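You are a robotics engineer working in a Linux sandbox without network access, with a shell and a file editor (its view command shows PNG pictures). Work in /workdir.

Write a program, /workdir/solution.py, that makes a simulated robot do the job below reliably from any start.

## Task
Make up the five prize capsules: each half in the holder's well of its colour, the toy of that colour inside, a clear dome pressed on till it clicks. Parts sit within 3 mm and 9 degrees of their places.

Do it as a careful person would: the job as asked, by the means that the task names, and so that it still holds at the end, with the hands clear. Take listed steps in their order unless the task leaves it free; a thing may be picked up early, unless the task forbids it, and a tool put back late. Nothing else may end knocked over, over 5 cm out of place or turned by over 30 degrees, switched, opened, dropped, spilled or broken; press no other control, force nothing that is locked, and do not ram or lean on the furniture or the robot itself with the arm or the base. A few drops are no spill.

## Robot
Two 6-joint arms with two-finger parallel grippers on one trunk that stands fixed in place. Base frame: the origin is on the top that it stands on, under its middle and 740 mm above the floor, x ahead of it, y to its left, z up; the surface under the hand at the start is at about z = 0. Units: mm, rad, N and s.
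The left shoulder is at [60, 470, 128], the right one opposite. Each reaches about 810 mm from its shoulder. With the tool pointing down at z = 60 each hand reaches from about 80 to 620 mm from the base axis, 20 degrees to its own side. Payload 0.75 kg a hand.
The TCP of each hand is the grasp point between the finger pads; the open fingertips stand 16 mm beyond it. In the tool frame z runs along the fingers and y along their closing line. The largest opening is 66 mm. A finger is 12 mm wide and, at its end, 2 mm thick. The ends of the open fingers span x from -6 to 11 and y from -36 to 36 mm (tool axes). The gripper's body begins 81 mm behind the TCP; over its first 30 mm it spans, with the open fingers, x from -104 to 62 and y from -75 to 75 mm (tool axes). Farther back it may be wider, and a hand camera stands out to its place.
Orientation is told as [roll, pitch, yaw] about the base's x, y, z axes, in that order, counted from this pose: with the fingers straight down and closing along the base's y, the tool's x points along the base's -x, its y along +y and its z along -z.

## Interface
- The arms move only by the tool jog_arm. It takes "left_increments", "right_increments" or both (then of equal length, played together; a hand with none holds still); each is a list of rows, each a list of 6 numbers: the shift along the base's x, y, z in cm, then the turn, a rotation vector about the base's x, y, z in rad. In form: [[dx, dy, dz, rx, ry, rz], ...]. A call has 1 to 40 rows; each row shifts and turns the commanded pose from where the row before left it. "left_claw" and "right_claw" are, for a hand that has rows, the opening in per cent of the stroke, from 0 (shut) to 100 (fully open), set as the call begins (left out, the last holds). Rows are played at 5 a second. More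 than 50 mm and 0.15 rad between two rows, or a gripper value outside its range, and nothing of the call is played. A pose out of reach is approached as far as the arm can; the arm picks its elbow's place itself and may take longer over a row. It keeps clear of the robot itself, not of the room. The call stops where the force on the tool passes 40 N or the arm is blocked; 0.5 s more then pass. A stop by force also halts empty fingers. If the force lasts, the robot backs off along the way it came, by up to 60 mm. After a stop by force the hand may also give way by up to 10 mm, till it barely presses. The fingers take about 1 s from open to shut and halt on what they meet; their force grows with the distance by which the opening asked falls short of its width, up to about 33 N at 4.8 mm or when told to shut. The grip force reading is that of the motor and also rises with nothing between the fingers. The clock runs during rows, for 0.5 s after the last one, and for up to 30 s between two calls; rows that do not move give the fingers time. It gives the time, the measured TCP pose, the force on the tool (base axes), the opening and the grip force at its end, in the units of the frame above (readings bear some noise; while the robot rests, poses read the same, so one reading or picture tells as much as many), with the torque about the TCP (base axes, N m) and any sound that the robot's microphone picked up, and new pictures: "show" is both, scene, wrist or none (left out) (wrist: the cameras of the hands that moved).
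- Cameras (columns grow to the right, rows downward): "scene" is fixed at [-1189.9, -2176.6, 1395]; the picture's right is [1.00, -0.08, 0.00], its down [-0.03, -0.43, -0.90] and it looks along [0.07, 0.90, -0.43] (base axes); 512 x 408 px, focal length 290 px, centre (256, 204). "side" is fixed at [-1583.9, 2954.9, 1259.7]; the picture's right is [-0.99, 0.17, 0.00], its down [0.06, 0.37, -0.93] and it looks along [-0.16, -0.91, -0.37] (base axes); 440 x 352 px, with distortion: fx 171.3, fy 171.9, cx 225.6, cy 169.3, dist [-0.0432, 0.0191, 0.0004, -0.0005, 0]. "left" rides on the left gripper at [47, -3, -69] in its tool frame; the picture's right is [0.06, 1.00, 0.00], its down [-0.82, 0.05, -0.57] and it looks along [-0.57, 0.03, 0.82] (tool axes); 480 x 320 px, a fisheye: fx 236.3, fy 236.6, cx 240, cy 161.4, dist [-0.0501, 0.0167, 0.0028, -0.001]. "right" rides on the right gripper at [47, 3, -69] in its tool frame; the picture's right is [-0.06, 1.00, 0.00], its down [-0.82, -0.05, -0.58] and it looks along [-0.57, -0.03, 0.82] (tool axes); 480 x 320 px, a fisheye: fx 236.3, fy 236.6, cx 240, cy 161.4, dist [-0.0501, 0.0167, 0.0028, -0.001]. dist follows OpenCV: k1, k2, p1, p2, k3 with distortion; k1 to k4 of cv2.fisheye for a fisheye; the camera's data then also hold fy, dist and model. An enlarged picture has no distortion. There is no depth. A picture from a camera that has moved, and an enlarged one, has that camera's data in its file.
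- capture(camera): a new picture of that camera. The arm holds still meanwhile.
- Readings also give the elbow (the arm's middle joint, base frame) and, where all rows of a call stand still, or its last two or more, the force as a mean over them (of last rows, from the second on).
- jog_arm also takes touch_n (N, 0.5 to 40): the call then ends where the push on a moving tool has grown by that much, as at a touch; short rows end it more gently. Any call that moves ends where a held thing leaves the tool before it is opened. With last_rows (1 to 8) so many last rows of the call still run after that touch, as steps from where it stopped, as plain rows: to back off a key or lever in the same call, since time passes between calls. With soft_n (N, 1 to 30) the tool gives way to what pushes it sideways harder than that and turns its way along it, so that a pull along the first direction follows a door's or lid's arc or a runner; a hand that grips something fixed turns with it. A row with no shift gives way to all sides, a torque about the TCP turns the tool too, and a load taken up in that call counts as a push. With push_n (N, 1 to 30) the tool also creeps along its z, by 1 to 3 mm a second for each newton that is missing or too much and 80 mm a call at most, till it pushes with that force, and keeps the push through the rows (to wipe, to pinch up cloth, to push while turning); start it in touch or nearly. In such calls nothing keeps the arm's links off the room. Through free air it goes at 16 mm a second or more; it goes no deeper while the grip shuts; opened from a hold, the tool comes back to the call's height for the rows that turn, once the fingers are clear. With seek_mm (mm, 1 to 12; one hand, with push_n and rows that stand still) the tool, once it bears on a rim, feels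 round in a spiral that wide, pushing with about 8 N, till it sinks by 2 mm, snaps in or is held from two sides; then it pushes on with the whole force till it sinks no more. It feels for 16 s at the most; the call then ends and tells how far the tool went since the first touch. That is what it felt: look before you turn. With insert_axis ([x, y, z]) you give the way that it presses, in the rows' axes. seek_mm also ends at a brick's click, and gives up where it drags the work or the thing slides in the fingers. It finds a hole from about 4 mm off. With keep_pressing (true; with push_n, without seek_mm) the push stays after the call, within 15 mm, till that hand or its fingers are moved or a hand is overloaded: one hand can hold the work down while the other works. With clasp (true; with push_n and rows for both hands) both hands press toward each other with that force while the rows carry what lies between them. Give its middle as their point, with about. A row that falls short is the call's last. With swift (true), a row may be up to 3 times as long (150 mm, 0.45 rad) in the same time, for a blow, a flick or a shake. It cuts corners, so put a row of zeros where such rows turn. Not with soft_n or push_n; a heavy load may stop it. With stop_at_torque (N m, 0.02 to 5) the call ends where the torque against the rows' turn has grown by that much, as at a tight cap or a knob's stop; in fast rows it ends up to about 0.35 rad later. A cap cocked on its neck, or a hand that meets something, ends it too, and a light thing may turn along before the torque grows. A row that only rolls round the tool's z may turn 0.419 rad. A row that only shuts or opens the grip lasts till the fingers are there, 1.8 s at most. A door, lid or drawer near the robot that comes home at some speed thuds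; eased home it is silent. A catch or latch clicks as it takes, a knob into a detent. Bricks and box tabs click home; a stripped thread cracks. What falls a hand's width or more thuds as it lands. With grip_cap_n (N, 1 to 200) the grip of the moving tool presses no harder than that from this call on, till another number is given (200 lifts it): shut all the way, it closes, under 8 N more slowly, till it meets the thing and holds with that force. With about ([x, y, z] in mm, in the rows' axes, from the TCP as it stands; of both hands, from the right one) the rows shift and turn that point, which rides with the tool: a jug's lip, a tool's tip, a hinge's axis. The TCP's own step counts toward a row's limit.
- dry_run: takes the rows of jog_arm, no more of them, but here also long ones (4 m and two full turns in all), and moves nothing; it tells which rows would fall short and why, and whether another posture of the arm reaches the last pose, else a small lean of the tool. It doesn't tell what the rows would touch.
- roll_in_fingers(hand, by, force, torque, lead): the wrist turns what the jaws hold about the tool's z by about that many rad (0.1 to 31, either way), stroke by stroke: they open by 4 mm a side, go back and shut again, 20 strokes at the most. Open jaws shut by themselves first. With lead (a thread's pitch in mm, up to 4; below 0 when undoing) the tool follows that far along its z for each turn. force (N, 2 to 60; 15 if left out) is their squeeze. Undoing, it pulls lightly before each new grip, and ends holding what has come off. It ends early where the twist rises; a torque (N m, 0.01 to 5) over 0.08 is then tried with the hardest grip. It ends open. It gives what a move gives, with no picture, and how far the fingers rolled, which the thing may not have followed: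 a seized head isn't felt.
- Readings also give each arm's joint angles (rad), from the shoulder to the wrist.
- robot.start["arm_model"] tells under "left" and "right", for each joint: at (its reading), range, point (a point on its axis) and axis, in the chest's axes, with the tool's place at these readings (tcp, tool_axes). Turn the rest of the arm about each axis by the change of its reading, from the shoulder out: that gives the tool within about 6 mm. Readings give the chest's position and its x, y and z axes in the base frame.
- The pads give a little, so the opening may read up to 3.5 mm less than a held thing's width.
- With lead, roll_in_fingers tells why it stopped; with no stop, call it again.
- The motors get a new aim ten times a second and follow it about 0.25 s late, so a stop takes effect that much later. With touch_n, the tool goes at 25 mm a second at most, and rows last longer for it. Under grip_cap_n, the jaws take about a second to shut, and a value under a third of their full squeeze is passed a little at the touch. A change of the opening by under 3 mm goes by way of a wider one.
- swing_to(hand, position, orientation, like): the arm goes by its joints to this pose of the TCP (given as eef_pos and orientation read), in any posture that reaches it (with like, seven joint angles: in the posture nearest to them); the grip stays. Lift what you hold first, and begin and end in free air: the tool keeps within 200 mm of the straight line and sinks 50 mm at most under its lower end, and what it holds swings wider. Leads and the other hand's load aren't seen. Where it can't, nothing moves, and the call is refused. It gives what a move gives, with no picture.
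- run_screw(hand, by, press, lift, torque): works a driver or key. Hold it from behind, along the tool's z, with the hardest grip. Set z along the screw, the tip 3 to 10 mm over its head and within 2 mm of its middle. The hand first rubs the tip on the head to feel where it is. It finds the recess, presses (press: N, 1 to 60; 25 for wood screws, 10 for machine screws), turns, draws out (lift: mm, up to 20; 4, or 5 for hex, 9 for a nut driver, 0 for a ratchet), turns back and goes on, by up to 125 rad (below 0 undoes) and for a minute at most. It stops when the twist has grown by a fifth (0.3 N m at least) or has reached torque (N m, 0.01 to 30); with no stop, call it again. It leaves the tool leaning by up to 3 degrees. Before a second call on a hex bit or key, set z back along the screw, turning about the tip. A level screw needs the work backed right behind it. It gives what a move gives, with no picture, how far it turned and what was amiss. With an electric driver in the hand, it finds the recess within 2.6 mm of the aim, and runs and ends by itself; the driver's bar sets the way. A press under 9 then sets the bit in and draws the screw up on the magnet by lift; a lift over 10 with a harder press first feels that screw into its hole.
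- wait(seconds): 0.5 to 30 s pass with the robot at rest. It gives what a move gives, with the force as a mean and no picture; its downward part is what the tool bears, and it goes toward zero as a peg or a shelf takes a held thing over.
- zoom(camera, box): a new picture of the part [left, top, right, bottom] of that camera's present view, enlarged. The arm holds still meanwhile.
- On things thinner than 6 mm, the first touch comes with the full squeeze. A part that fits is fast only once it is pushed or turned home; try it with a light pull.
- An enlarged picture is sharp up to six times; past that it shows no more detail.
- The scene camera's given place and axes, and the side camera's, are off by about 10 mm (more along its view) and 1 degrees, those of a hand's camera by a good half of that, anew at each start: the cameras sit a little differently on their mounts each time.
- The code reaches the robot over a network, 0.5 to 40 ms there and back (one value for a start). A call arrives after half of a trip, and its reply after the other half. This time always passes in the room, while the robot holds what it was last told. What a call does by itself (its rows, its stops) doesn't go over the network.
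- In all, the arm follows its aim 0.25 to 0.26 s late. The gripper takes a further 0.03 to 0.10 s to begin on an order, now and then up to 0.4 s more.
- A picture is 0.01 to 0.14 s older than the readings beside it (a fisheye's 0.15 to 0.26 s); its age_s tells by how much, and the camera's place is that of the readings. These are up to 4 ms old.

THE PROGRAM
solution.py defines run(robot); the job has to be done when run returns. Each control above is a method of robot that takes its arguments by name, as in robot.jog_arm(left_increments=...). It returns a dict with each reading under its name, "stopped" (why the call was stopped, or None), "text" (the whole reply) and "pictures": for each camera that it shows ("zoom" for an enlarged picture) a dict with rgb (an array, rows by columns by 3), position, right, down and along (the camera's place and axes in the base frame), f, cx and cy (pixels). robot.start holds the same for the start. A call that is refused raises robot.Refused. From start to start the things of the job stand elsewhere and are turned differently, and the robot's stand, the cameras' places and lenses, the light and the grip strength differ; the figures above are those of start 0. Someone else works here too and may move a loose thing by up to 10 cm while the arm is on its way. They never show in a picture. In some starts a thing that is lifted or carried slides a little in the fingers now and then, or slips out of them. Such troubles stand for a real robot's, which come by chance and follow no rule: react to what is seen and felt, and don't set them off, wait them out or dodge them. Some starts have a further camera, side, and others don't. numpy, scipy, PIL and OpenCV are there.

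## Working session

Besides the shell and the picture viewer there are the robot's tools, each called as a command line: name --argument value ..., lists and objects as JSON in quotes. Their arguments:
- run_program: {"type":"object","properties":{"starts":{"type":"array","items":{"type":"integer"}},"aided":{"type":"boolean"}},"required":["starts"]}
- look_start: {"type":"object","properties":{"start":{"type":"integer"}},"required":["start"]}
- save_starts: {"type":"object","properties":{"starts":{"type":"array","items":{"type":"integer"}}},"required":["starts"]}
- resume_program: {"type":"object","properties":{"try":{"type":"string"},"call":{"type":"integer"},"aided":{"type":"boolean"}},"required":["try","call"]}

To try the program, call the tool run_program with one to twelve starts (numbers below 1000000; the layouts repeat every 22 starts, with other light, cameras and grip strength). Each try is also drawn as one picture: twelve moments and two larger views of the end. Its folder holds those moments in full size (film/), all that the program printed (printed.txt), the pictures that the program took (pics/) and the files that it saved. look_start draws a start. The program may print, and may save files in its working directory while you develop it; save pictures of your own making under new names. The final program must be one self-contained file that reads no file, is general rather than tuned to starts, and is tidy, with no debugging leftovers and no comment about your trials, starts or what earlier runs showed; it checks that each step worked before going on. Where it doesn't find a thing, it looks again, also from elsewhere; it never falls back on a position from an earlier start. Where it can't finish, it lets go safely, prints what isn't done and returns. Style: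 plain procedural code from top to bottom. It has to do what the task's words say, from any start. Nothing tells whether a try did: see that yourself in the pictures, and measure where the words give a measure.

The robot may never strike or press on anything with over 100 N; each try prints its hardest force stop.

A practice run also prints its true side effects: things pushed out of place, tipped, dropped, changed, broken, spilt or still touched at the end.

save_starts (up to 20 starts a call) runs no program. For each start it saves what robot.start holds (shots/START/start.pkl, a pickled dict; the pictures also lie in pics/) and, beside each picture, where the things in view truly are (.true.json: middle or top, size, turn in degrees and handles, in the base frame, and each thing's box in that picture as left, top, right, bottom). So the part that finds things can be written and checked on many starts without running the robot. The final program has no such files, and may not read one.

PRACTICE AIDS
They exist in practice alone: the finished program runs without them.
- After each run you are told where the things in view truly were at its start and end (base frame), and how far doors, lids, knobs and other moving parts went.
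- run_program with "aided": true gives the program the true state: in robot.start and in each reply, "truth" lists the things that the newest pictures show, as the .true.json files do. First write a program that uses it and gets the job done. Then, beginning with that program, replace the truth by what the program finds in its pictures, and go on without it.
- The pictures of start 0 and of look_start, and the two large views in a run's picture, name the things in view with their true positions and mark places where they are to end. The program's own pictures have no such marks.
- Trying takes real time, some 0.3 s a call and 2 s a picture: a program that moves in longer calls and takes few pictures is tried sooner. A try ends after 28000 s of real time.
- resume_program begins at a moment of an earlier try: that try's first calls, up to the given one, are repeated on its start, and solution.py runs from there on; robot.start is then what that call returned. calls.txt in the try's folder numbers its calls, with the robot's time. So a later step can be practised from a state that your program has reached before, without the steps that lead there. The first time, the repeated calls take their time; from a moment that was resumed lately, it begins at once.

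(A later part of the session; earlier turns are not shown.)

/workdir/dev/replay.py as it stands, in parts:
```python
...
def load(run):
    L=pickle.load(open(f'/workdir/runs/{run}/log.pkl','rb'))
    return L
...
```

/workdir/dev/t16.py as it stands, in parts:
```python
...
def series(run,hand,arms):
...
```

```bash
cd /workdir/dev; cat src/80_job.py; cat src/90_rec.py
```

```text
# ---------------------------------------------------------------- finding and gripping

def known_part(world, kind, well):
    """The loose part that this well needs next, or None. Domes and open capsules are paired from left to right."""
    if kind != "dome":
        return next((part for part in world["parts"]
                     if part["kind"] == kind and part["colour"] == world["order"][well]), None)
    bare = [other for other in range(5) if "dome" not in world["wells"][other]]
    bare.sort(key=lambda other: carry(world["holder"], well_in_holder(other))[1])
    domes = sorted((part for part in world["parts"] if part["kind"] == kind), key=lambda part: -part["score"])
    domes = [part for part in domes[:len(bare)] if part["score"] >= min(domes[0]["score"], 0.07)]
    for part in domes:
        if part.get("meant for") == well:
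            return part
    domes.sort(key=lambda part: part["place"][1])
    return domes[bare.index(well) * len(domes) // len(bare)] if domes else None


def nearest_arm(world, place):
    return min(world["arms"], key=lambda arm: np.linalg.norm((arm["shoulder"] - place)[:2]))


def look_round(robot, world, place, twist=0.0, height=170.0):
    """A wide view from above a place, entered in the list of parts."""
    arm = nearest_arm(world, place)
    pose = hand_pose(place * [1, 1, 0] + UP * height, bearing(arm, place) + twist)
    travel(robot, world, arm, drawn_back(world, arm, pose), rest=3, gap=OPEN_GAP)
    view = take_view(robot, arm)
    note_parts(world, view)
    return view


def search(robot, world, kind, well):
    """The part that a well needs next; if it is not known, look all over the table for it."""
    spots = [(x, y) for y in range(375, -376, -150) for x in ((130, 300, 470) if y % 300 == 75 else (470, 300, 130))]
    for x, y in [(None, None)] + spots:
        if x is not None:
            look_round(robot, world, np.array([x, y, 0.0]))
        part = known_part(world, kind, well)
        if part:
            return part
    raise Trouble("it was not found")


def measure_part(robot, arm, part, play):
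    """Find a part on the table within play of its noted place, and note where it is. Tells whether it is there."""
    kind, place = part["kind"], part["place"]
    view = view_of(robot, arm, place + UP * 13, PART_SIZE[kind][0] + 12 + play)
    if kind == "toy":
        outline = toy_outline(view, part["colour"], place)
        if outline is None:
            return False
        part.update(outline=outline, place=middle_of(outline, 0.0), doubt=100.0)
        return True
    pose, score = fit_round(view, SHAPES[kind], frame(np.eye(3), place), [0, 0, 0, play, play, 2.4])
    if score < LEAST_SCORE[kind] or (kind == "half" and colour_share(
            view, part["colour"], carry(pose, circle(24) * 21 + UP * 30)) < 0.5):
        return False
    part.update(place=pose[:3, 3] * [1, 1, 0], doubt=100.0, score=0.2)
    return True


def backed_off(pose, distance):
    return shifted(pose, -pose[:3, 2] * distance)


def grip_part(robot, world, part, seat):
    """Measure a loose part from close by and take it. Gives the arm and whether it can seat the part itself."""
    kind = part["kind"]
    plan = plan_grip(world, part, seat, world["arms"])
    arm, above = plan["arm"], PART_SIZE[kind][1] - grip_height(part)
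    if plan["cost"] == np.inf:
        forget(world, part)
        raise Trouble("it is out of reach")
    look = backed_off(holding(part["place"], plan["yaw"], plan["hold"]), 70 - grip_height(part))
    if kind == "toy":
        look = shifted(look, (part["place"] - (look @ arm["mount"])[:3, 3]) * [1, 1, 0])
    travel(robot, world, arm, drawn_back(world, arm, look), rest=3, gap=OPEN_GAP)
    expected = part["place"]
    note_parts(world, take_view(robot, arm))
    if np.linalg.norm(part["place"] - expected) > 25:
        raise Trouble("it has been moved")
    if not measure_part(robot, arm, part, 12.0):
        forget(world, part)
        if kind == "dome":
            world["not domes"].append(part)
        if kind != "dome" or part["score"] > 0.07:
            look_round(robot, world, expected)
        raise Trouble("it is not where it was seen")

    plan = plan_grip(world, part, seat, [arm])
    if plan["cost"] == np.inf:
        raise Trouble("it is out of this hand's reach")
    if kind == "toy":
        part["place"] = middle_of(part["outline"], plan["yaw"])
    place = part["place"]
    grip = holding(place, plan["yaw"], plan["hold"])
    travel(robot, world, arm, backed_off(grip, above + 12), gap=open_gap(kind))
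    move(robot, arm, backed_off(grip, above + 7), stride=6.0)
    blocked = move(robot, arm, backed_off(grip, 1.5), stride=5.0, touch_n=GUARD_FORCE)["stopped"]
    if not blocked:
        settle(robot, arm, grip, 0.9, 4)
    jog(robot, arm, [[0.0] * 6])
    if blocked or not measure_part(robot, arm, part, 5.0) \
            or np.linalg.norm(part["place"] - place) > (6 if kind == "toy" else 3):
        move(robot, arm, backed_off(grip, 50), stride=12.0)
        raise Trouble("it is not between the fingers")

    set_gap(robot, arm, 0.0, grip_cap_n=GRIP_FORCE)
    if not (8 < arm["gap"] < 34 if kind == "toy" else 43 < arm["gap"] < 52):
        part["missed"] = part.get("missed", 0) + 1
        set_gap(robot, arm, open_gap(kind))
        move(robot, arm, backed_off(grip, 50), stride=12.0)
        raise Trouble("the fingers missed it")
    hold = inverse(tool_pose(arm)) @ frame(turn(UP * plan["yaw"]), place if kind == "toy" else part["place"])
    hold[1, 3] = 0.0
    arm["held"] = {"kind": kind, "colour": part["colour"], "hold": hold, "gap": arm["gap"]}
    forget(world, part)
    if kind == "toy":
        arm["held"]["ends"] = ends_of_held_toy(robot, arm)
    move(robot, arm, shifted(tool_pose(arm), UP * 16), stride=6.0, rest=0)
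    return arm, plan["direct"] and not (kind == "toy" and arm["gap"] > 24)


def ends_of_held_toy(robot, arm):
    """How far the held toy seems to reach to either side along the pads, or None."""
    pose = tool_pose(arm) @ arm["held"]["hold"]
    outline = toy_outline(view_of(robot, arm, carry(pose, UP * 13), 36.0), arm["held"]["colour"], pose[:3, 3])
    return None if outline is None else np.sort(carry(inverse(pose), outline)[:, 0])[[0, -1]]


def measure_held(robot, arm):
    """See how the part sits in the fingers now. Tells whether it was seen well."""
    held, tool = arm["held"], tool_pose(arm)
    guess, kind = tool @ held["hold"], held["kind"]
    if kind == "toy":
        ends = ends_of_held_toy(robot, arm)
        if ends is None or held["ends"] is None or np.ptp(ends - held["ends"]) > 3:
            return False
        held["hold"] = held["hold"] @ frame(np.eye(3), [np.mean(ends - held["ends"]), 0, 0])
        return True
    view = view_of(robot, arm, carry(guess, UP * 13), PART_SIZE[kind][0] + 20)
    pose, score = fit_round(view, SHAPES[kind], guess, [1.6, 1.6, 0, 1.6, 1.6, 1.6], tool[:3, :3])
    far_pose, far_score = fit_round(view, SHAPES[kind], guess, [1.6, 13, 0, 10, 0.8, 10], tool[:3, :3])
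    if far_score > score + 0.02:
        pose, score = far_pose, far_score
    if score >= LEAST_SCORE[kind]:
        held["hold"] = inverse(tool) @ pose
    return score >= LEAST_SCORE[kind]


def rise(robot, arm, height, **options):
    move(robot, arm, within_reach(arm, shifted(tool_pose(arm), UP * height)), **options)


def let_go(robot, arm, gap):
    """Open the fingers and draw them straight up."""
    arm["held"] = None
    set_gap(robot, arm, gap)
    rise(robot, arm, 22.0, stride=6.0, rest=0)
    rise(robot, arm, 35.0, stride=15.0, rest=3)


def put_down(robot, world, arm, well=None):
    """Stand the held part on a free place of the table."""
    held = arm["held"]
    place, yaw = free_spot(world, arm, held)
    travel(robot, world, arm, holding(place + UP * 16, yaw, held["hold"]), rest=3)
    measure_held(robot, arm)
    move(robot, arm, holding(place + UP * 8, yaw, held["hold"]), stride=5.0)
    press_down(robot, arm, place, yaw, 7.0)
    let_go(robot, arm, open_gap(held["kind"]))
    world["parts"].append({"kind": held["kind"], "colour": held["colour"], "place": place, "doubt": 300.0,
                           "score": 0.2, "meant for": well})


# ---------------------------------------------------------------- seating

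def seat_of(world, kind, well):
    return carry(world["holder"], well_in_holder(well, SEAT[kind]))


def see_holder(robot, world, arm):
    """The holder's pose as this hand sees it from here, or None."""
    view, to_holder = take_view(robot, arm), inverse(world["holder"])
    posts = [(*well_in_holder(well)[:2], 26.5, HOLDER_SIZE[2], capsule_top(world, well) + 1)
             for well in range(5) if world["wells"][well]]
    if arm["held"]:
        posts.append(held_post(arm, to_holder @ view["tool"]))
    guess = inverse(view["camera"]) @ world["holder"]
    pose, count, _ = fit_holder(view, world["order"], guess, posts, (8, 4, 2), 400.0)
    return view["camera"] @ pose if count >= 60 else None


def see_seat(robot, world, arm, well):
    """Where the held part's foot has to go, as this hand sees it from here, or None."""
    kind = arm["held"]["kind"]
    if kind == "half":
        holder = see_holder(robot, world, arm)
        return None if holder is None else carry(holder, well_in_holder(well, SEAT[kind]))
    expected = seat_of(world, "half", well)
    view = view_of(robot, arm, expected + UP * 26, 40.0)
    pose, score = fit_round(view, SHAPES["half"], frame(np.eye(3), expected), [0, 0, 0, 8, 8, 3.2])
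    if score < LEAST_SCORE["half"] or colour_share(view, world["order"][well], carry(pose, circle(24) * 21 + UP * 30)) < 0.5:
        return None
    return pose[:3, 3] + UP * (SEAT[kind] - SEAT["half"])


def find_holder_again(robot, world, arm):
    """Look for the holder from higher up, and note where it stands now."""
    middle = carry(world["holder"], UP * 170)
    across = np.arctan2(world["holder"][1, 1], world["holder"][0, 1])
    across += np.pi * (abs(wrap(across - bearing(arm, middle))) > np.pi / 2)
    for back, twist in ((0, 0.0), (-70, 0.0), (70, 0.0), (0, 0.7), (0, -0.7)):
        pose = hand_pose(middle + turn(UP * across) @ [40 + back, 0, 0], across + twist)
        travel(robot, world, arm, drawn_back(world, arm, pose), rest=3)
        view = take_view(robot, arm)
        guess = guess_holder(view, world["order"], 8.0)
        pose, count, _ = (None, 0, None) if guess is None else fit_holder(
            view, world["order"], guess, (), (12, 7, 4, 2))
        if count >= 70:
            pose = view["camera"] @ pose
            world["holder"] = flat_frame(*pose[:2, 3], np.arctan2(pose[1, 0], pose[0, 0]))
            return
    raise Trouble("the holder was not found again")


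def held_post(arm, tool):
    """The held part as an upright cylinder (x, y, radius, bottom, top) with the tool at this pose."""
    x, y, z = (tool @ arm["held"]["hold"])[:3, 3]
    radius, height = PART_SIZE[arm["held"]["kind"]]
    return x, y, radius + 3, z - 2, z + height + 2


def watching_poses(world, arm, seat, yaw, height):
    """Poses round a well, best first: the well is not hidden, and the held part shows against the bare table."""
    held, view = arm["held"], dict(arm["wide"], arm=arm, gap=arm["gap"])
    fingers, points = finger_mask(view, 4.0).astype(np.float32), moving_points(arm)
    rim = seat * [1, 1, 0] + circle(24) * 31 + UP * (HOLDER_SIZE[2] if held["kind"] == "half" else 38)
    options = []
    for aside in np.vstack([circle(12) * 50, circle(12) * 72]):
        pose = holding(seat * [1, 1, 0] + aside + UP * height, yaw, held["hold"])
        view["camera"] = pose @ arm["mount"]
        eye = view["camera"][:3, 3]
        hidden = (sample(fingers, project(view, rim)[None])[0] != 0) | behind_posts(eye, rim, [held_post(arm, pose)])
        behind = on_plane(view, project(view, carry(pose @ held["hold"], circle(8) * 18 + UP * 10)), 30.0)
        slant = np.linalg.norm((seat - eye)[:2]) / (eye[2] - 40)
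        cost = 12 * hidden.mean() + on_holder(world, behind).mean() + 1.5 * slant ** 2 + np.linalg.norm(aside) / 60
        cost += max(0, 12 - spare_reach(arm, pose)) / 3 + max(0, 10 - clearance(world, carry(pose, points)))
        options.append((cost, pose))
    return [pose for _, pose in sorted(options, key=lambda option: option[0])]


def line_up(robot, world, arm, well):
    """Bring the held part beside its well and measure both. Gives the seat and the yaw to set it in with."""
    held = arm["held"]
    for attempt in range(5):
        seat = seat_of(world, held["kind"], well)
        cost, yaw = best_yaw(world, arm, seat, held["hold"], held["gap"] + 8)
        if cost == np.inf:
            raise Trouble("its well is out of this hand's reach")
        height = max(capsule_top(world, other) for other in range(5)) + 12
        pose = watching_poses(world, arm, seat, yaw, height)[2 * attempt]
        travel(robot, world, arm, drawn_back(world, arm, pose), rest=3)
        seen, seat = measure_held(robot, arm), see_seat(robot, world, arm, well)
        if seat is None and attempt % 2:
            find_holder_again(robot, world, arm)
        elif seat is not None and (seen or (held["kind"] == "toy" and attempt > 0)):
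            move(robot, arm, within_reach(arm, holding(seat * [1, 1, 0] + UP * height, yaw, held["hold"])), 20.0, 0)
            return seat, yaw
    raise Trouble("it could not be lined up with its well")


def lower_to(robot, arm, place, yaw):
    """Lower the held part to just this place, correcting its course on the way."""
    goal = holding(place, yaw, arm["held"]["hold"])
    for above in (9.0, 4.0):
        move(robot, arm, shifted(goal, UP * above), stride=8.0)
    settle(robot, arm, goal, 0.8)


def held_height(arm):
    return (tool_pose(arm) @ arm["held"]["hold"])[2, 3]


def press_down(robot, arm, place, yaw, force):
    """Move the held part toward a place below it until it meets this much resistance."""
    return move(robot, arm, holding(place, yaw, arm["held"]["hold"]), stride=2.0, touch_n=force)["stopped"]


def seat_half(robot, arm, seat, yaw):
    lower_to(robot, arm, seat + UP * 18, yaw)
    press_down(robot, arm, seat, yaw, 7.0)
    if held_height(arm) > seat[2] + 7:
        return False
    let_go(robot, arm, 57.0)
    return True


def seat_toy(robot, arm, seat, yaw):
    """Let the toy go as deep in the half as the opening fingers fit."""
    held = arm["held"]
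    gap, depth = held["gap"] + 3.6, MOUTH_HEIGHT - SEAT["toy"]
    fingers = carry(inverse(held["hold"]), finger_points(gap, np.arange(0, 30, 0.25)))
    fits = fingers[np.linalg.norm(fingers[:, :2], axis=1) > MOUTH_RADIUS - 0.3, 2].min()
    mouth, place = seat + UP * depth, seat + UP * max(depth - fits, 0.5)
    lower_to(robot, arm, mouth + UP * 2, yaw)
    if not press_down(robot, arm, place + UP * 2, yaw, 7.0):
        settle(robot, arm, holding(place, yaw, held["hold"]), 0.8, 3)
    if held_height(arm) > min(place[2] + 8, mouth[2] - 5):
        return False
    arm["held"] = None
    set_gap(robot, arm, gap)
    # Above the toy the fingers close a little, so that the half cannot cling to them.
    rise(robot, arm, 11.0, stride=4.0)
    rise(robot, arm, 50.0, stride=12.0, rest=3, gap=gap - 6)
    set_gap(robot, arm, open_gap("toy"))
    return True


def seat_dome(robot, arm, seat, yaw):
    """Press the dome onto the half's neck until it clicks."""
    lower_to(robot, arm, seat + UP * 9, yaw)
    arm["heard"] = ""
    for force in (8.0, 13.0):
        press_down(robot, arm, seat - UP * 2.5 * force, yaw, force)
        if clicked(arm):
            settle(robot, arm, holding(seat, yaw, arm["held"]["hold"]), 1.0, 1)
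            let_go(robot, arm, 57.0)
            return True
        if held_height(arm) > seat[2] + 5:
            break
    return False


def clicked(arm):
    return "snap" in arm["heard"] or "click" in arm["heard"]


def floor_detail(view, seat):
    """How much there is to see on the floor of a half: little if it is empty."""
    inside = project(view, (seat * [1, 1, 0] + UP * 26 + circle(24)[:, None] * np.linspace(0, 11, 12)[:, None]))
    return float(np.nanmean(sample(edge_maps(view).max(0), inside)))


def is_seated(robot, arm, kind, seat):
    """Whether a picture from above shows the part in its seat."""
    view = view_of(robot, arm, seat * [1, 1, 0] + UP * 38, 42.0)
    detail = floor_detail(view, seat)
    shape = "half" if kind == "toy" else kind
    guess = frame(np.eye(3), seat + UP * (SEAT[shape] - SEAT[kind]))
    return fit_round(view, SHAPES[shape], guess, [1.6, 1.6, 0, 4, 4, 2.4])[1] >= LEAST_SCORE[shape]


def fit_part(robot, world, kind, well):
    """One attempt to fetch the part that a well needs next and to seat it. Tells whether it is in place."""
    part = search(robot, world, kind, well)
    arm, direct = grip_part(robot, world, part, seat_of(world, kind, well))
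    for _ in range(3 if direct else 0):
        seat, yaw = line_up(robot, world, arm, well)
        if {"half": seat_half, "toy": seat_toy, "dome": seat_dome}[kind](robot, arm, seat, yaw):
            return is_seated(robot, arm, kind, seat)
        rise(robot, arm, 25.0, stride=6.0)
    put_down(robot, world, arm, well)
    return False


# ---------------------------------------------------------------- the job

def set_up(robot, arms):
    """Calibrate both hands and map the table."""
    views = []
    for arm in arms:
        park(robot, arm)
    for arm in arms:
        own = survey(robot, arm)
        park(robot, arm)
        know_camera(arm, own)
        views += own
    order = find_order(robot, arms, views)
    world = {"arms": arms, "order": order, "holder": calibrate_on_holder(robot, arms, order),
             "parts": [], "not domes": [], "wells": [[] for _ in order], "fixed": [(0.0, 0.0, 50.0, 150.0)]}
    for arm in arms:
        world["fixed"] += [(*arm["shoulder"][:2], 105.0, 22.0), (*arm["shoulder"][:2], 65.0, 150.0)]
    for view in views:
        note_parts(world, place_view(view))
    world["tall"] = map_tall_things(world, views)
    return world


def run(robot):
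    arms = [make_arm(robot.start, hand) for hand in HANDS]
    world = set_up(robot, arms)
    for kind in STEPS:
        for well in range(5):
            for attempt in range(5):
                if len(world["wells"][well]) != STEPS.index(kind):
                    break
                try:
                    if fit_part(robot, world, kind, well):
                        world["wells"][well].append(kind)
                except Trouble as trouble:
                    print(world["order"][well], kind, trouble)
                    for arm in arms:
                        if arm["held"]:
                            put_down(robot, world, arm)
                    if "not found" in str(trouble):
                        break
    for arm in arms:
        park(robot, arm)
    print(world["wells"])




# ================= development recorder =================
import pickle as _pickle, time as _time, sys as _sys, traceback as _tb
class _Rec:
    def __init__(s, robot):
        s._r = robot; s.start = robot.start; s.Refused = robot.Refused; s.log = []
        s._add('start', {}, robot.start)
    def _add(s, name, kw, o):
        o2 = dict(o)
        if o.get('pictures'):
            o2['pictures'] = {k: dict(p, rgb=cv2.imencode('.png', p['rgb'], [cv2.IMWRITE_PNG_COMPRESSION, 1])[1]) for k, p in o['pictures'].items()}
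        s.log.append((name, kw, o2))
        if o.get('stopped') or o.get('heard'): dbg('   !', str(o.get('stopped'))[:130], '| heard', o.get('heard'))
    def __getattr__(s, name):
        def call(**kw):
            o = getattr(s._r, name)(**kw); s._add(name, kw, o); return o
        return call
_DBG = []
_REC = [None]
def _fmt(x):
    if isinstance(x, np.ndarray):
        if x.shape == (4, 4): return 'P' + _fmt(x[:3, 3]) + 'tilt%.1f' % np.degrees(np.arccos(min(1, abs(x[2, 2]))))
        return np.array2string(x, precision=1, suppress_small=True, max_line_width=200, separator=',').replace(' ', '') if x.size < 13 else 'arr%s' % (x.shape,)
    if isinstance(x, (float, np.floating)): return '%.2f' % x
    if isinstance(x, dict):
        if 'shoulder' in x: return x['name']
        if 'wells' in x or 'rgb' in x or 'walls' in x: return ''
        return '{' + ' '.join('%s=%s' % (k, _fmt(v)) for k, v in x.items() if k != 'outline') + '}'
    if isinstance(x, (list, tuple)): return '(' + ' '.join(_fmt(v) for v in x) + ')'
    if hasattr(x, 'start'): return ''
    return str(x)
def _n(): return len(_REC[0].log) - 1 if _REC[0] else 0
def dbg(*a): _DBG.append('[%d] %s' % (_n(), ' '.join(_fmt(x) for x in a)))
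def _trace(name, before=None, after=None):
    f = globals()[name]
    def g(*a, **k):
        if before: dbg(name, *before(*a, **k))
        try: r = f(*a, **k)
        except Trouble as e:
            if before: dbg(name, 'TROUBLE', e)
            raise
        if after: dbg(name, '->', *after(r, *a, **k))
        return r
    globals()[name] = g
def _truth(place, name=''):
    for _, _, o in _REC[0].log[::-1]:
        if o.get('truth'): return [(t['name'][-4:], np.array(t['centre']), t['yaw'], t['tilt']) for t in o['truth'] if np.hypot(*(np.array(t['centre']) - place)[:2]) < 25 and 'holder' not in t['name']]
    return ''
def _set(r, *a):
    return [r['holder'], [np.degrees(arm['offsets']) for arm in r['arms']], [arm['mount'][:3, 3] for arm in r['arms']], [arm['white'] for arm in r['arms']], [len(arm['sightings']) for arm in r['arms']], calibrate(r['arms'])[1] if 0 else '',
            '\n', [(p['kind'], p['colour'] or p['score'], p['place'][:2].round()) for p in r['parts']]]
_trace('set_up', after=_set)
_STATES, _FITS = {}, []
def _fp(r, w, k, well):
    _STATES[_n()] = __import__('zlib').compress(_pickle.dumps(w), 1)
    return ['=========', k, w['order'][well], 't=%.0f' % _REC[0].log[-1][2].get('time', 0)]
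_trace('fit_part', _fp, lambda r, *a: [r])
def _fr(r, v, s, g, play, axes=np.eye(3)):
    _FITS.append((_n(), 'half' if s is SHAPES['half'] else 'dome', g, play, axes, r))
    return [r[1], r[0], 'd', (r[0] - g)[:3, 3]]
_trace('plan_grip', after=lambda r, w, p, *a: [p['place'], r['arm'], 'lean %.2f' % np.arccos(min(1, abs(r['hold'][2, 2]))), 'twist %.2f' % wrap(r['yaw'] - bearing(r['arm'], p['place'])), r['direct'], r['cost']])
_trace('fit_round', after=_fr)
_trace('measure_part', after=lambda r, ro, arm, p, play: [r, p['place'], _truth(p['place'])])
_trace('grip_part', after=lambda r, *a: [r[0], r[1], r[0]['held']])
_trace('measure_held', after=lambda r, ro, arm: [r, arm['held']['hold']])
_trace('lower_to', after=lambda r, ro, arm, place, yaw: [(tool_pose(arm) @ arm['held']['hold'])[:3, 3] - place])
_trace('press_down', after=lambda r, ro, arm, place, yaw, f: [f, tool_pose(arm) @ arm['held']['hold'], place])
_trace('is_seated', after=lambda r, ro, arm, kind, seat: [r, seat, _truth(seat)])
_trace('put_down', lambda *a: [])
_trace('floor_detail', after=lambda r, *a: [r])
_trace('see_seat', after=lambda r, ro, w, arm, well: [r if r is None else r - seat_of(w, arm['held']['kind'], well)])
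_trace('ends_of_held_toy', after=lambda r, *a: [r])
_trace('settle', after=lambda r, ro, arm, goal, *a: [r, 'spare %d' % spare_reach(arm, goal)])
_trace('look_round', lambda r, w, p, *a: [p])
_trace('find_holder_again', lambda *a: [])
_run = run
def run(robot):
    r = _REC[0] = _Rec(robot); t0 = _time.time(); c0 = _time.process_time()
    try:
        _run(r)
    except Exception:
        dbg(_tb.format_exc()); raise
    finally:
        dbg('real', _time.time() - t0, 'cpu', _time.process_time() - c0)
        if type(robot).__name__ != 'Fake':
            _pickle.dump(r.log, open('log.pkl', 'wb')); _pickle.dump(_STATES, open('states.pkl', 'wb')); _pickle.dump(_FITS, open('fits.pkl', 'wb')); open('dbg.txt', 'w').write('\n'.join(_DBG) + '\n')
```

```bash
cd /workdir/dev; cat lib.py mkres.py x3.py t16.py t18.py; ls ../runs/013_start22; cat ../runs/013_start22/printed.txt | head -80; nproc
```

```text
import glob,sys,numpy as np
for _f in sorted(glob.glob('/workdir/dev/src/[1-8]*.py')):
    exec(compile(open(_f).read(),_f,'exec'))
from replay import *
from mont import mont
def dbg(*a):
    print(' '.join(np.array2string(x, precision=2, suppress_small=True, max_line_width=200) if isinstance(x, np.ndarray) else ('%.2f' % x if isinstance(x, float) else str(x)) for x in a))
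np.set_printoptions(precision=2,suppress=True,linewidth=200)
def log_view(L,i,arms):
    """view for zoom entry i of a recorder log"""
    hand=L[i][1]['camera']; arm=[a for a in arms if a['name']==hand][0]
    j=i
    while hand+'_eef_pos' not in L[j][2]: j-=1
    a=dict(arm); take_readings(a,L[j][2]); p=dec(L[i][2])['pictures']['zoom']
    return place_view({"arm":arm,"joints":a["joints"],"gap":a["gap"],"rgb":p["rgb"],"f":p["f"],"centre":np.array([p["cx"],p["cy"]]),'truth':L[i][2].get('truth')})
def dots(o,uv,col=(0,0,0),r=8):
    for u in np.clip(uv,-3000,3000): cv2.circle(o,tuple(int(x) for x in (u*16).round()),r,col,-1,cv2.LINE_AA,4)
    return o
"""python3 mkres.py RUN CALL [experiment.py] : build a solution.py that resumes with the world saved at that call"""
import sys,pickle,zlib,base64,glob,os,numpy as np
run,call=sys.argv[1],int(sys.argv[2])
W=pickle.load(open(f'/workdir/runs/{run}/states.pkl','rb'))[call]
if isinstance(W,bytes): W=pickle.loads(zlib.decompress(W))
W['tall']=[(s,d.astype(np.float16)) for s,d in W['tall']]
src=''.join(open(f).read() for f in sorted(glob.glob('/workdir/dev/src/[1-8]*.py')))
src+='''

import pickle as _p, zlib as _z, base64 as _b
def set_up(robot, arms):
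    w=_p.loads(_z.decompress(_b.b64decode(%r)))
    w['tall']=[(s,d.astype(np.float32)) for s,d in w['tall']]
    for a,b in zip(arms,w['arms']): a.update(b)
    w['arms']=arms
    for a in arms: a.setdefault('wide',WIDE)
    for k,v in (('not domes',[]),): w.setdefault(k,v)
    return w
WIDE={'f':181.8,'centre':np.array([239.8,242.9])}
_make_arm=make_arm
def make_arm(start,hand): return {}
''' % base64.b64encode(zlib.compress(pickle.dumps(W)))
if len(sys.argv)>3: src+=open(sys.argv[3]).read()
src+=open('/workdir/dev/src/90_rec.py').read()
open('/workdir/solution.py','w').write(src); print(len(src))
def run(robot):
    arms=[{},{}]; world=set_up(robot,arms); rng=np.random.default_rng(1)
    for arm,spots in ((arms[0],((324,180,0),(323,48,0),(322,-17,.14),(200,-20,0))),(arms[1],((320,-84,0),(322,-17,0),(250,-250,0)))):
        for x,y,lean in spots:
            g0=hand_pose([x,y,70],bearing(arm,[x,y]),lean)
            travel(robot,world,arm,shifted(g0,UP*40))
            for rep in range(4):
                g=shifted(g0,np.r_[rng.uniform(-5,5,2),0]); a=rng.uniform(0,6.28)
                move(robot,arm,within_reach(arm,shifted(g,[45*np.cos(a),45*np.sin(a),28])),rest=0); move(robot,arm,shifted(g,UP*28),20.,0)
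                move(robot,arm,shifted(g,UP*9),stride=8.); e=[tip_error(arm,g)+UP*9]
                if rep%2: move(robot,arm,g,stride=4.)
                else: move(robot,arm,shifted(tool_pose(arm),tip_error(arm,g)*[0,0,1]),stride=4.)
                e.append(tip_error(arm,g))
                for k in range(4):
                    if np.linalg.norm(e[-1][:2])<.6: break
                    trim(robot,arm,g); e.append(tip_error(arm,g))
                move(robot,arm,shifted(tool_pose(arm),-UP*5),stride=2.); f=[tip_error(arm,g)-UP*5]
                R=turn(UP*bearing(arm,[x,y]))
                dbg(arm,(x,y),rep%2,*[v@R for v in e],'| down',*[v@R for v in f])
exec(open('lib.py').read())
import pickle
def series(run,hand,arms):
    L=load(run); arm=dict([a for a in arms if a['name']==hand][0]); take_readings(arm,L[0][2])
    cmd=forward(arm,arm['joints'])[0]; qc=arm['joints'].copy(); out=[]
    for i,(n,kw,o) in enumerate(L):
        if n=='jog_arm' and hand+'_increments' in kw:
            rows=[]
            for r in kw[hand+'_increments']:
                cmd=frame(turn(r[3:])@cmd[:3,:3],cmd[:3,3]+np.array(r[:3])*10); qc=solve_joints(arm,cmd,qc); rows.append(qc.copy())
            q0=arm['joints']; take_readings(arm,o)
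            out.append((i,np.array(rows),q0,arm['joints'].copy(),o['stopped'],forward(arm,arm['joints'])[0][:3,3],cmd[:3,3].copy()))
    return out
if __name__=='__main__':
    arms=pickle.load(open('../runs/008_start22/states.pkl','rb'))[64]['arms']
    S=series('010_start22','left',arms)
    np.set_printoptions(precision=1)
    for k in range(1,len(S)):
        i,rows,q0,q1,st,p,c=S[k]
        if 357<=i<=392: print(i,len(rows),'dcmd',(rows[-1]-S[k-1][1][-1])*1e3,'dq',(q1-q0)*1e3,'lag',(rows[-1]-q1)*1e3,p)
exec(open('t16.py').read().split("if __name__")[0])
arms=pickle.load(open('../runs/008_start22/states.pkl','rb'))[64]['arms']
np.set_printoptions(precision=1)
for run,lo,hi in (('012_start22',0,20),('008_start22',229,240),('008_start22',264,273),('008_start22',343,352)):
  S=series(run,'left',arms)
  for k in range(1,len(S)):
    i,rows,q0,q1,st,p,c=S[k]
    if lo<=i<=hi: print(i,len(rows),'dcmd',(rows[-1]-S[k-1][1][-1])*1e3,'dq',(q1-q0)*1e3,'lag',(rows[-1]-q1)*1e3,p)
calls.txt
dbg.txt
film
film.png
fits.pkl
log.pkl
pics
printed.txt
solution.py
states.pkl
2
```

View /workdir/start0/pics/000_scene.png

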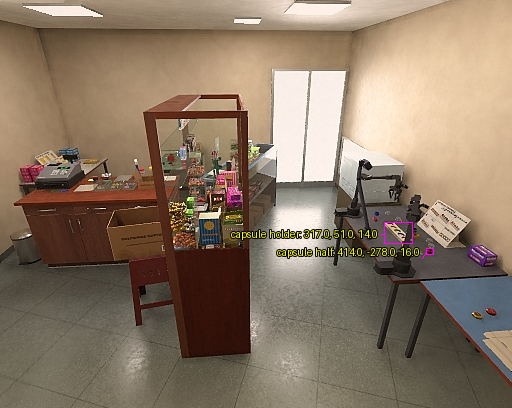

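```bash
cd /workdir/dev; cat ../runs/013_start22/dbg.txt | cut -c1-260; cat > t19.py <<'E'
exec(open('t16.py').read().split("if __name__")[0])
arms=pickle.load(open('../runs/008_start22/states.pkl','rb'))[64]['arms']
np.set_printoptions(precision=1)
S=series('013_start22','left',arms)
for k in range(1,60):
    i,rows,q0,q1,st,p,c=S[k]
    print(i,len(rows),'dcmd',(rows[-1]-S[k-1][1][-1])*1e3,'dq',(q1-q0)*1e3,'lag',(rows[-1]-q1)*1e3,p)
E
python3 t19.py
```

```text
[0] set_up -> P[322.8,47.6,0.]tilt0.0 ([-3.1,-0.7,0.2,7.9,-1.1,0.1] [-0.2,-0.1,-0.,-0.7,-0.7,2.4]) ([50.7,-6.5,-65.2] [52.6,4.4,-79.]) ([116.5,114.5,114.5] [139.5,121.5,112.5]) (7 7)  
 ((toy green [416.,41.]) (dome 0.04 [165.,390.]) (dome 0.12 [444.,459.]) (toy blue [532.,146.]) (toy red [479.,254.]) (dome 0.11 [480.,315.]) (dome 0.12 [534.,-108.]) (toy pink [284.,-210.]) (toy yellow [264.,-161.]) (dome 0.04 [93.,-591.]) (dome 0.05 [165.,-3
[6] left (324 180) 0 [0.2,-0.2,-0.7] [0.2,-0.5,1.1] | down [0.4,-0.4,2.]
[12] left (324 180) 1 [0.1,-0.9,0.7] [0.7,0.2,2.1] [-0.3,0.1,2.7] | down [0.6,0.1,4.7]
[21] left (324 180) 0 [-0.4,1.7,-0.5] [-0.3,1.8,1.] [0.4,0.8,1.7] [-0.,-1.1,2.4] [0.1,-1.,2.7] [0.2,1.3,2.8] | down [1.1,1.6,3.9]
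[27] left (324 180) 1 [-0.1,0.3,-0.4] [-0.1,0.9,1.3] [0.,0.2,1.9] | down [0.4,-0.1,2.8]
[37] left (323 48) 0 [-0.1,1.,0.6] [-0.5,1.4,0.2] [2.3,-0.2,2.8] [0.8,-0.3,2.9] [-1.3,-0.2,3.1] [-1.1,-0.2,3.4] | down [0.6,-0.2,5.9]
[43] left (323 48) 1 [-0.6,3.2,0.1] [0.1,1.,1.6] [0.6,-0.1,2.] | down [1.4,-1.,6.1]
[50] left (323 48) 0 [2.1,1.3,-0.] [4.5,1.1,1.] [-1.5,1.2,1.6] [-0.3,-0.4,3.] | down [3.3,-0.5,5.1]
[58] left (323 48) 1 [0.1,-0.6,-1.7] [0.5,-0.5,-4.7] [-1.2,0.5,-4.1] [-0.7,-0.6,-3.4] [0.5,-0.2,-3.2] | down [3.4,0.2,-0.1]
[68] left (322 -17) 0 [0.3,0.1,0.8] [0.9,0.2,0.4] [1.1,0.6,5.3] [0.8,0.6,5.3] [-0.6,-0.4,5.4] [0.2,0.7,5.3] | down [-1.2,0.6,7.4]
[77] left (322 -17) 1 [0.5,-1.8,-1.9] [1.6,0.4,-0.4] [-1.2,-0.,-0.1] [1.1,0.,-0.1] [-1.4,-0.3,-0.3] [0.5,0.1,0.1] | down [2.4,-0.3,0.8]
[83] left (322 -17) 0 [1.,-2.1,0.2] [1.3,-1.3,-0.] [-0.,-0.3,0.4] | down [1.6,0.2,2.7]
[92] left (322 -17) 1 [1.3,-1.,-1.4] [2.4,-1.4,-1.8] [-1.9,0.,-2.] [-1.8,-0.,-1.8] [2.,0.2,-0.6] [2.2,0.2,-0.5] | down [3.3,-0.1,-0.]
[102] left (200 -20) 0 [-0.2,-0.9,0.1] [-0.5,-0.5,1.9] [1.4,-0.,4.1] [1.7,-0.1,5.1] [-1.8,0.3,5.7] [-1.7,-0.1,5.8] | down [0.3,0.2,8.]
[108] left (200 -20) 1 [1.3,-0.,-1.4] [0.8,0.,-4.2] [-0.5,-0.,-2.9] | down [1.3,-0.7,-0.1]
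[115] left (200 -20) 0 [1.2,0.5,1.4] [3.5,0.8,0.3] [-1.3,-0.,1.] [0.2,-0.2,3.] | down [1.8,-0.3,2.1]
[121] left (200 -20) 1 [1.1,1.8,-1.6] [0.7,0.3,-2.5] [0.1,-0.,0.2] | down [1.4,-0.3,2.9]
[133] right (320 -84) 0 [1.1,-0.6,1.2] [2.1,-0.4,3.2] [1.2,0.1,5.8] [-0.9,0.,5.9] [-0.7,0.,6.4] [-0.2,-0.,6.5] | down [1.9,-0.1,9.8]
[142] right (320 -84) 1 [1.9,-0.1,0.4] [1.,0.4,3.1] [-1.5,0.4,3.8] [-1.2,0.3,4.] [2.5,-1.,4.1] [0.7,-0.6,4.5] | down [0.9,0.5,5.6]
[150] right (320 -84) 0 [0.8,0.8,1.] [2.,1.,0.7] [0.2,0.7,2.7] [0.1,0.6,2.9] [0.,0.,3.] | down [1.5,-0.,5.]
[156] right (320 -84) 1 [1.3,0.6,-0.4] [2.,0.3,2.1] [0.1,-0.1,3.3] | down [1.2,-0.1,6.3]
[163] right (322 -17) 0 [0.8,-0.8,2.] [1.7,-1.,2.8] [-0.4,-0.4,5.4] | down [-0.4,-0.4,6.5]
[169] right (322 -17) 1 [1.6,-3.5,2.9] [2.7,-1.,-0.3] [0.1,0.5,0.3] | down [3.,1.6,2.6]
[176] right (322 -17) 0 [0.5,-0.9,1.3] [0.6,-1.1,1.9] [0.8,-1.1,3.2] [0.4,0.2,4.8] | down [1.2,0.2,8.1]
[182] right (322 -17) 1 [1.5,-0.2,0.6] [3.4,-0.4,4.6] [0.4,0.1,6.2] | down [2.2,-0.1,9.6]
[190] right (250 -250) 0 [1.1,-0.2,0.9] [1.,-0.1,1.5] [-0.9,-0.1,2.9] [0.3,0.1,3.1] | down [-0.1,0.1,4.]
[197] right (250 -250) 1 [2.2,-0.4,1.1] [2.3,-0.4,1.2] [1.1,-0.1,2.8] [-0.,0.2,3.4] | down [0.9,0.1,5.7]
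[204] right (250 -250) 0 [0.5,-0.1,0.2] [0.4,-0.5,0.6] [0.6,-0.6,1.3] [0.3,-0.3,1.8] | down [-0.1,-0.4,2.5]
[209] right (250 -250) 1 [1.3,0.6,0.8] [-0.1,-0.6,1.] | down [0.7,-0.4,3.3]
[209] real 175.80 cpu 1.27
2 2 dcmd [-122.7   34.6   83.8   -5.8  -81.8 -125.5] dq [-127.1    2.1   89.5    4.8  -70.6 -136.3] lag [  2.9  54.6  24.1 -11.4 -32.1   4.5] [355.7 224.5 115. ]
3 3 dcmd [119.4  21.1 -36.1   0.2  11.  119.2] dq [116.2  20.7 -14.8  -2.4  -0.2 112.8] lag [  6.1  55.1   2.8  -8.8 -20.9  11. ] [328.3 188.9 111.2]
4 4 dcmd [  3.4  27.8  41.2  -3.7 -64.4  11. ] dq [  4.   25.4  26.1  -5.6 -50.4  13.5] lag [  5.4  57.5  17.9  -6.9 -34.9   8.5] [328.5 187.1  94. ]
5 4 dcmd [  0.1  16.4  14.   -0.4 -28.9   0.2] dq [  0.1  15.6  17.   -1.9 -30.3   4.8] lag [  5.4  58.3  15.   -5.4 -33.6   4. ] [328.5 187.1  83.2]
6 4 dcmd [  0.   11.2   6.6  -0.2 -15.3   0.1] dq [  0.9   6.6  12.1  -1.1 -20.4   4. ] lag [  4.6  62.8   9.5  -4.4 -28.5   0. ] [328.1 187.   77.3]
7 2 dcmd [  44.9 -178.3   98.3    7.1   60.4   33.3] dq [  43.9 -150.9   79.6    5.1   63.    23.9] lag [  5.6  35.5  28.1  -2.4 -31.2   9.4] [295.2 201.8 112.4]
8 3 dcmd [ -48.7  143.3 -189.1   -0.3   54.3  -34. ] dq [ -43.9  125.8 -167.3    1.4   46.4  -27.6] lag [  0.8  52.9   6.3  -4.1 -23.3   3.1] [332.2 181.9 111.5]
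9 4 dcmd [  1.5  31.8  38.   -2.1 -61.6  -4.8] dq [ -0.8  28.5  27.   -1.9 -51.9   0.6] lag [  3.1  56.2  17.3  -4.3 -33.   -2.3] [333.2 181.   92.5]
10 4 dcmd [  2.3  13.6  16.2  -0.  -31.2  -5.5] dq [  2.9  10.7  22.   -0.2 -34.2  -9.7] lag [  2.5  59.2  11.5  -4.1 -30.    1.9] [331.7 180.5  82.1]
11 2 dcmd [ 0.  -0.  -0.1 -0.1 -5.4  0. ] dq [ 1.   0.6  1.3 -2.3 -7.1  0.7] lag [  1.5  58.5  10.   -2.  -28.4   1.2] [332.3 179.7  81.5]
12 4 dcmd [  0.   12.3  10.5  -0.2 -18.3   0.1] dq [ -0.5   5.7  17.2   0.7 -24.8   1.4] lag [  2.   65.    3.4  -2.9 -21.9  -0.2] [331.5 180.3  74.5]
13 2 dcmd [ 108.9 -128.9   11.7    8.3   91.4  105.8] dq [108.1 -94.6   6.7   4.8  92.2  98.3] lag [  2.8  30.7   8.3   0.6 -22.7   7.3] [289.3 167.1 109.8]
14 3 dcmd [-112.9   67.3  -75.    -3.8   27.7  -94.7] dq [-111.    42.8  -65.1   -1.1   20.7  -84. ] lag [  0.9  55.2  -1.6  -2.1 -15.8  -3.4] [331.2 183.2 111.4]
15 4 dcmd [  6.7  29.8  38.5  -2.3 -59.9 -11.5] dq [  5.4  29.   21.6   0.3 -46.8  -6.7] lag [  2.2  55.9  15.3  -4.8 -28.9  -8.2] [330.5 179.9  93.7]
16 4 dcmd [  0.1  17.3  13.8  -0.3 -28.2   0. ] dq [ -0.6  13.5  18.6   2.1 -31.3  -9.5] lag [  2.9  59.8  10.5  -7.1 -25.8   1.3] [330.  179.8  83.1]
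17 2 dcmd [ 0.1  0.  -0.  -9.4  0.1  0.8] dq [ 0.3  1.1  1.1 -5.9  0.8 -4.5] lag [  2.6  58.7   9.3 -10.6 -26.5   6.6] [330.4 180.8  82.5]
18 2 dcmd [ 0.  -0.  -0.  -4.  -3.1  0.3] dq [ 0.1 -0.4  3.1 -9.9 -6.8  4.8] lag [  2.5  59.1   6.2  -4.7 -22.8   2.1] [332.  181.5  82. ]
19 2 dcmd [-0.   0.  -0.   5.9 -0.1 -0.4] dq [ 0.4  0.   1.  -0.1 -1.   0.6] lag [  2.1  59.    5.1   1.2 -21.9   1.1] [331.8 181.5  81.7]
20 2 dcmd [-0.   0.   0.   5.1 -0.1 -0.4] dq [-0.7 -0.2  0.7 13.  -0.4 -5.8] lag [  2.8  59.3   4.5  -6.6 -21.6   6.5] [330.  180.4  81.3]
21 4 dcmd [  0.1  10.2  14.   -0.2 -21.1   0.1] dq [  0.3   4.4  15.8   0.9 -22.3  -0.3] lag [  2.6  65.1   2.7  -7.8 -20.4   6.9] [329.  180.8  75.2]
22 3 dcmd [ 113.4 -154.5   65.4    4.7   74.9  121.2] dq [ 112.  -124.3   42.8   -1.1   86.9  115.3] lag [  3.9  34.9  25.3  -2.  -32.4  12.8] [281.4 175.5 111.7]
23 3 dcmd [-112.    75.9  -96.2   -3.3   23.   -95.8] dq [-108.1   55.9  -72.8   -3.9   13.2  -82.3] lag [  0.   54.9   1.9  -1.4 -22.6  -0.7] [324.3 187.2 110.8]
24 4 dcmd [  6.7  27.   40.7   2.1 -62.6 -14.2] dq [  2.4  20.9  31.3   4.1 -58.1 -12.5] lag [  4.3  61.   11.3  -3.5 -27.1  -2.4] [323.4 184.7  93.7]
25 4 dcmd [ -0.1  16.2  13.1  -1.5 -27.   -1.7] dq [  1.3  17.4  14.5   0.2 -27.1  -0.4] lag [  2.8  59.7   9.9  -5.3 -27.   -3.8] [322.8 184.1  82.9]
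26 2 dcmd [ 0.   0.  -0.1 -4.7  0.1  0.4] dq [ 0.7  0.7  1.3 -4.7 -1.6 -3.3] lag [  2.2  59.1   8.6  -5.3 -25.4  -0.1] [323.2 184.5  82.4]
27 4 dcmd [  0.   12.3   7.8  -0.2 -17.9   0.1] dq [ -0.9   7.7  10.6  -0.2 -17.6  -1.5] lag [  3.1  63.7   5.8  -5.3 -25.6   1.5] [323.1 184.9  76.5]
28 5 dcmd [ 175.8  297.7 -667.6    7.3  359.3   -5.8] dq [ 179.7  320.8 -660.3    0.9  340.     4.4] lag [-0.8 40.6 -1.5  1.1 -6.2 -8.7] [322.8  46.7 120.7]
29 2 dcmd [ -31.5 -182.4  318.8    0.6 -150.7  -26.6] dq [ -33.7 -162.6  300.7    4.3 -138.7  -33.7] lag [  1.3  20.8  16.6  -2.6 -18.1  -1.6] [311.8  95.4 110.1]
30 3 dcmd [  34.2  166.1 -262.8   -0.7  104.9   26.8] dq [  30.   141.9 -237.9    0.6   89.8   23.1] lag [ 5.5 45.  -8.3 -3.9 -3.1  2.2] [320.9  51.6 112.2]
31 4 dcmd [ -0.9  28.2  38.6  -2.4 -53.5   4.5] dq [  2.2  23.6  29.7  -5.2 -48.3  11.7] lag [ 2.5 49.6  0.6 -1.1 -8.2 -5. ] [321.4  50.1  91.8]
32 4 dcmd [  0.1  10.6  14.1  -0.1 -22.7  -0. ] dq [ -0.4   9.2  13.6   3.1 -22.1  -8. ] lag [ 2.9 51.   1.1 -4.4 -8.8  3. ] [321.1  49.5  83.1]
33 2 dcmd [-0.   0.1  0.1 -6.7 10.3  0.3] dq [ 0.3  1.3  6.8 -8.5  3.8  0.5] lag [ 2.6 49.9 -5.5 -2.6 -2.3  2.8] [321.2  52.5  80.8]
34 2 dcmd [  0.   -0.1  -0.3  -0.2 -16.9   0. ] dq [-0.6 -0.5  1.2  1.  -8.6  1.4] lag [  3.2  50.2  -7.   -3.8 -10.7   1.4] [321.9  51.3  80.6]
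35 2 dcmd [ 0.  -0.  -0.  -0.  -3.5  0. ] dq [ 0.2  0.6 -0.5 -0.  -9.2 -0.5] lag [ 3.  49.6 -6.5 -3.8 -5.   1.9] [322.7  49.5  80.4]
36 2 dcmd [-0.   0.1  0.1  0.1  8.4 -0. ] dq [ 0.   0.9 -0.5 -0.   1.6 -0.2] lag [ 3.  48.7 -5.9 -3.7  1.8  2.1] [322.6  49.7  80.1]
37 4 dcmd [  0.   10.7  13.9  -0.1 -20.9   0.1] dq [ 0.2 11.8  5.8 -0.6 -3.5  0.8] lag [  2.8  47.6   2.2  -3.2 -15.6   1.3] [321.9  51.   72.6]
38 2 dcmd [  44.  -182.4  150.3    9.1   13.1   42.5] dq [  44.3 -154.   137.2    5.     6.9   42.6] lag [ 2.6 19.2 15.3  0.9 -9.4  1.2] [287.6  69.2 107.1]
39 3 dcmd [ -48.   154.8 -257.3    2.3  104.5  -39.2] dq [ -47.8  127.3 -229.4    3.7   94.9  -37.8] lag [  2.4  46.7 -12.5  -0.5   0.3  -0.2] [324.5  47.4 112.8]
40 4 dcmd [ 11.   31.1  35.1  -1.2 -52.4  -1.5] dq [ 10.9  31.8  15.7   1.  -37.7   0.9] lag [  2.4  46.    6.9  -2.7 -14.3  -2.6] [320.9  41.9  92.1]
41 4 dcmd [ -6.3   1.3  28.1  -2.3 -35.3  -1.9] dq [ -2.1   0.6  34.7  -5.2 -41.   -1.6] lag [-1.8 46.7  0.3  0.3 -8.6 -2.9] [322.1  43.6  81.7]
42 2 dcmd [ 0.  -0.  -0.  -4.7  0.   0.2] dq [-2.1  0.3  0.8 -0.   0.8 -0.2] lag [ 0.3 46.3 -0.6 -4.4 -9.4 -2.5] [322.8  44.5  81.3]
43 4 dcmd [  0.   15.   11.2  -0.1 -16.5  -0. ] dq [ -0.2   9.   15.7  -3.9 -19.8   1.4] lag [ 0.6 52.4 -5.1 -0.6 -6.1 -3.9] [323.1  45.5  72.3]
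44 2 dcmd [  48.5  127.2 -364.    10.5  226.4   43.5] dq [  49.6  134.4 -352.7    6.8  220.4   34.1] lag [ -0.5  45.2 -16.4   3.1  -0.1   5.5] [316.8   0.3 106.2]
45 3 dcmd [ -52.4 -193.9  310.4   -1.1 -136.4  -31.4] dq [ -52.5 -155.7  265.9    0.9 -109.5  -23.7] lag [ -0.4   7.   28.1   1.2 -26.9  -2.2] [324.   44.9 108.5]
46 4 dcmd [ 10.3  -6.   62.2  -0.8 -67.9  -9.4] dq [  6.8 -15.8  81.3   1.  -79.   -5.7] lag [  3.1  16.8   9.   -0.7 -15.8  -5.9] [318.6  46.6  92.3]
47 4 dcmd [  0.   19.3  31.8  -0.  -32.7  -0.2] dq [ -0.8  -2.4  38.5   0.8 -38.5  -0.8] lag [  3.9  38.5   2.3  -1.5 -10.   -5.2] [317.4  48.8  82.2]
48 2 dcmd [  0.1  -0.1  -0.3  -5.7 -27.5   0.3] dq [  0.7   1.3  -0.2  -1.3 -27.7  -2.4] lag [ 3.2 37.1  2.1 -5.9 -9.8 -2.6] [319.8  43.8  81.6]
49 2 dcmd [ 0.   0.   0.1 -5.7  7.1  0.2] dq [-0.1  0.7  3.6 -7.4  0.3 -1.3] lag [ 3.4 36.4 -1.4 -4.3 -3.  -1. ] [320.6  45.4  80.4]
50 4 dcmd [  0.    8.   23.3  -0.1 -21.3   0.1] dq [ -0.3  -1.1  26.4   0.1 -18.7  -1.7] lag [ 3.7 45.5 -4.5 -4.4 -5.7  0.8] [318.9  48.5  73.3]
51 3 dcmd [ -76.3  109.3 -322.6    5.6  237.8  -68.2] dq [ -73.3  107.3 -309.2    2.   227.9  -65.4] lag [  0.6  47.5 -17.9  -0.9   4.2  -2. ] [364.8  45.2 109.6]
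52 3 dcmd [  72.6 -133.1  210.5    5.9  -93.1   63.9] dq [ 72.2 -99.8 181.    5.  -75.   62.8] lag [  1.   14.2  11.7   0.1 -13.9  -1. ] [320.3  46.  107.1]
53 3 dcmd [ -9.6  -2.7  51.6  -0.9 -61.6   1.4] dq [ -6.4  -8.   57.4   1.7 -66.9   0.4] lag [-2.2 19.5  5.9 -2.5 -8.5  0.1] [322.   48.2  94. ]
54 4 dcmd [  6.4  29.9  15.6  -2.5 -24.5   1.2] dq [  1.9  -0.   20.8  -3.7 -24.9   1. ] lag [ 2.4 49.4  0.8 -1.3 -8.1  0.3] [321.5  48.4  88. ]
55 2 dcmd [ 0.  -0.1 -0.1  2.1 -7.2 -0.1] dq [ 0.2  1.1  0.1  4.1 -8.1  0.5] lag [ 2.1 48.2  0.6 -3.2 -7.2 -0.3] [321.4  46.6  87.3]
56 2 dcmd [-0.   0.1  0.1 -2.5  7.5  0.1] dq [ 0.4  1.3  0.1 -6.2  1.7  1.6] lag [ 1.7 47.   0.6  0.5 -1.4 -1.7] [322.1  47.4  86.8]
57 2 dcmd [-0.   0.   0.1  2.8  3.2 -0.1] dq [ 0.7 -0.9  2.2 -0.   2.7  0.3] lag [ 1.  47.9 -1.6  3.3 -0.9 -2.2] [321.3  48.2  86.6]
58 4 dcmd [  0.1   7.3  18.3  -0.1 -21.2  -0.1] dq [ -0.9   2.7  23.3   4.3 -18.   -0.4] lag [ 2.  52.6 -6.6 -1.1 -4.1 -1.8] [319.5  50.5  78.4]
59 3 dcmd [  60.1   88.9 -310.    -0.8   85.5   -5.9] dq [  60.7  101.8 -308.2    2.2   84.4   -6. ] lag [ 1.5 39.7 -8.4 -4.1 -2.9 -1.8] [317.2 -14.6 118.2]
60 2 dcmd [ 74.1 -56.9 109.7 -12.  -78.4  76.5] dq [ 78.4 -23.8  87.2 -17.6 -69.5  74.9] lag [ -2.9   6.6  14.    1.6 -11.7  -0.2] [279.5 -27.4 105.2]
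```

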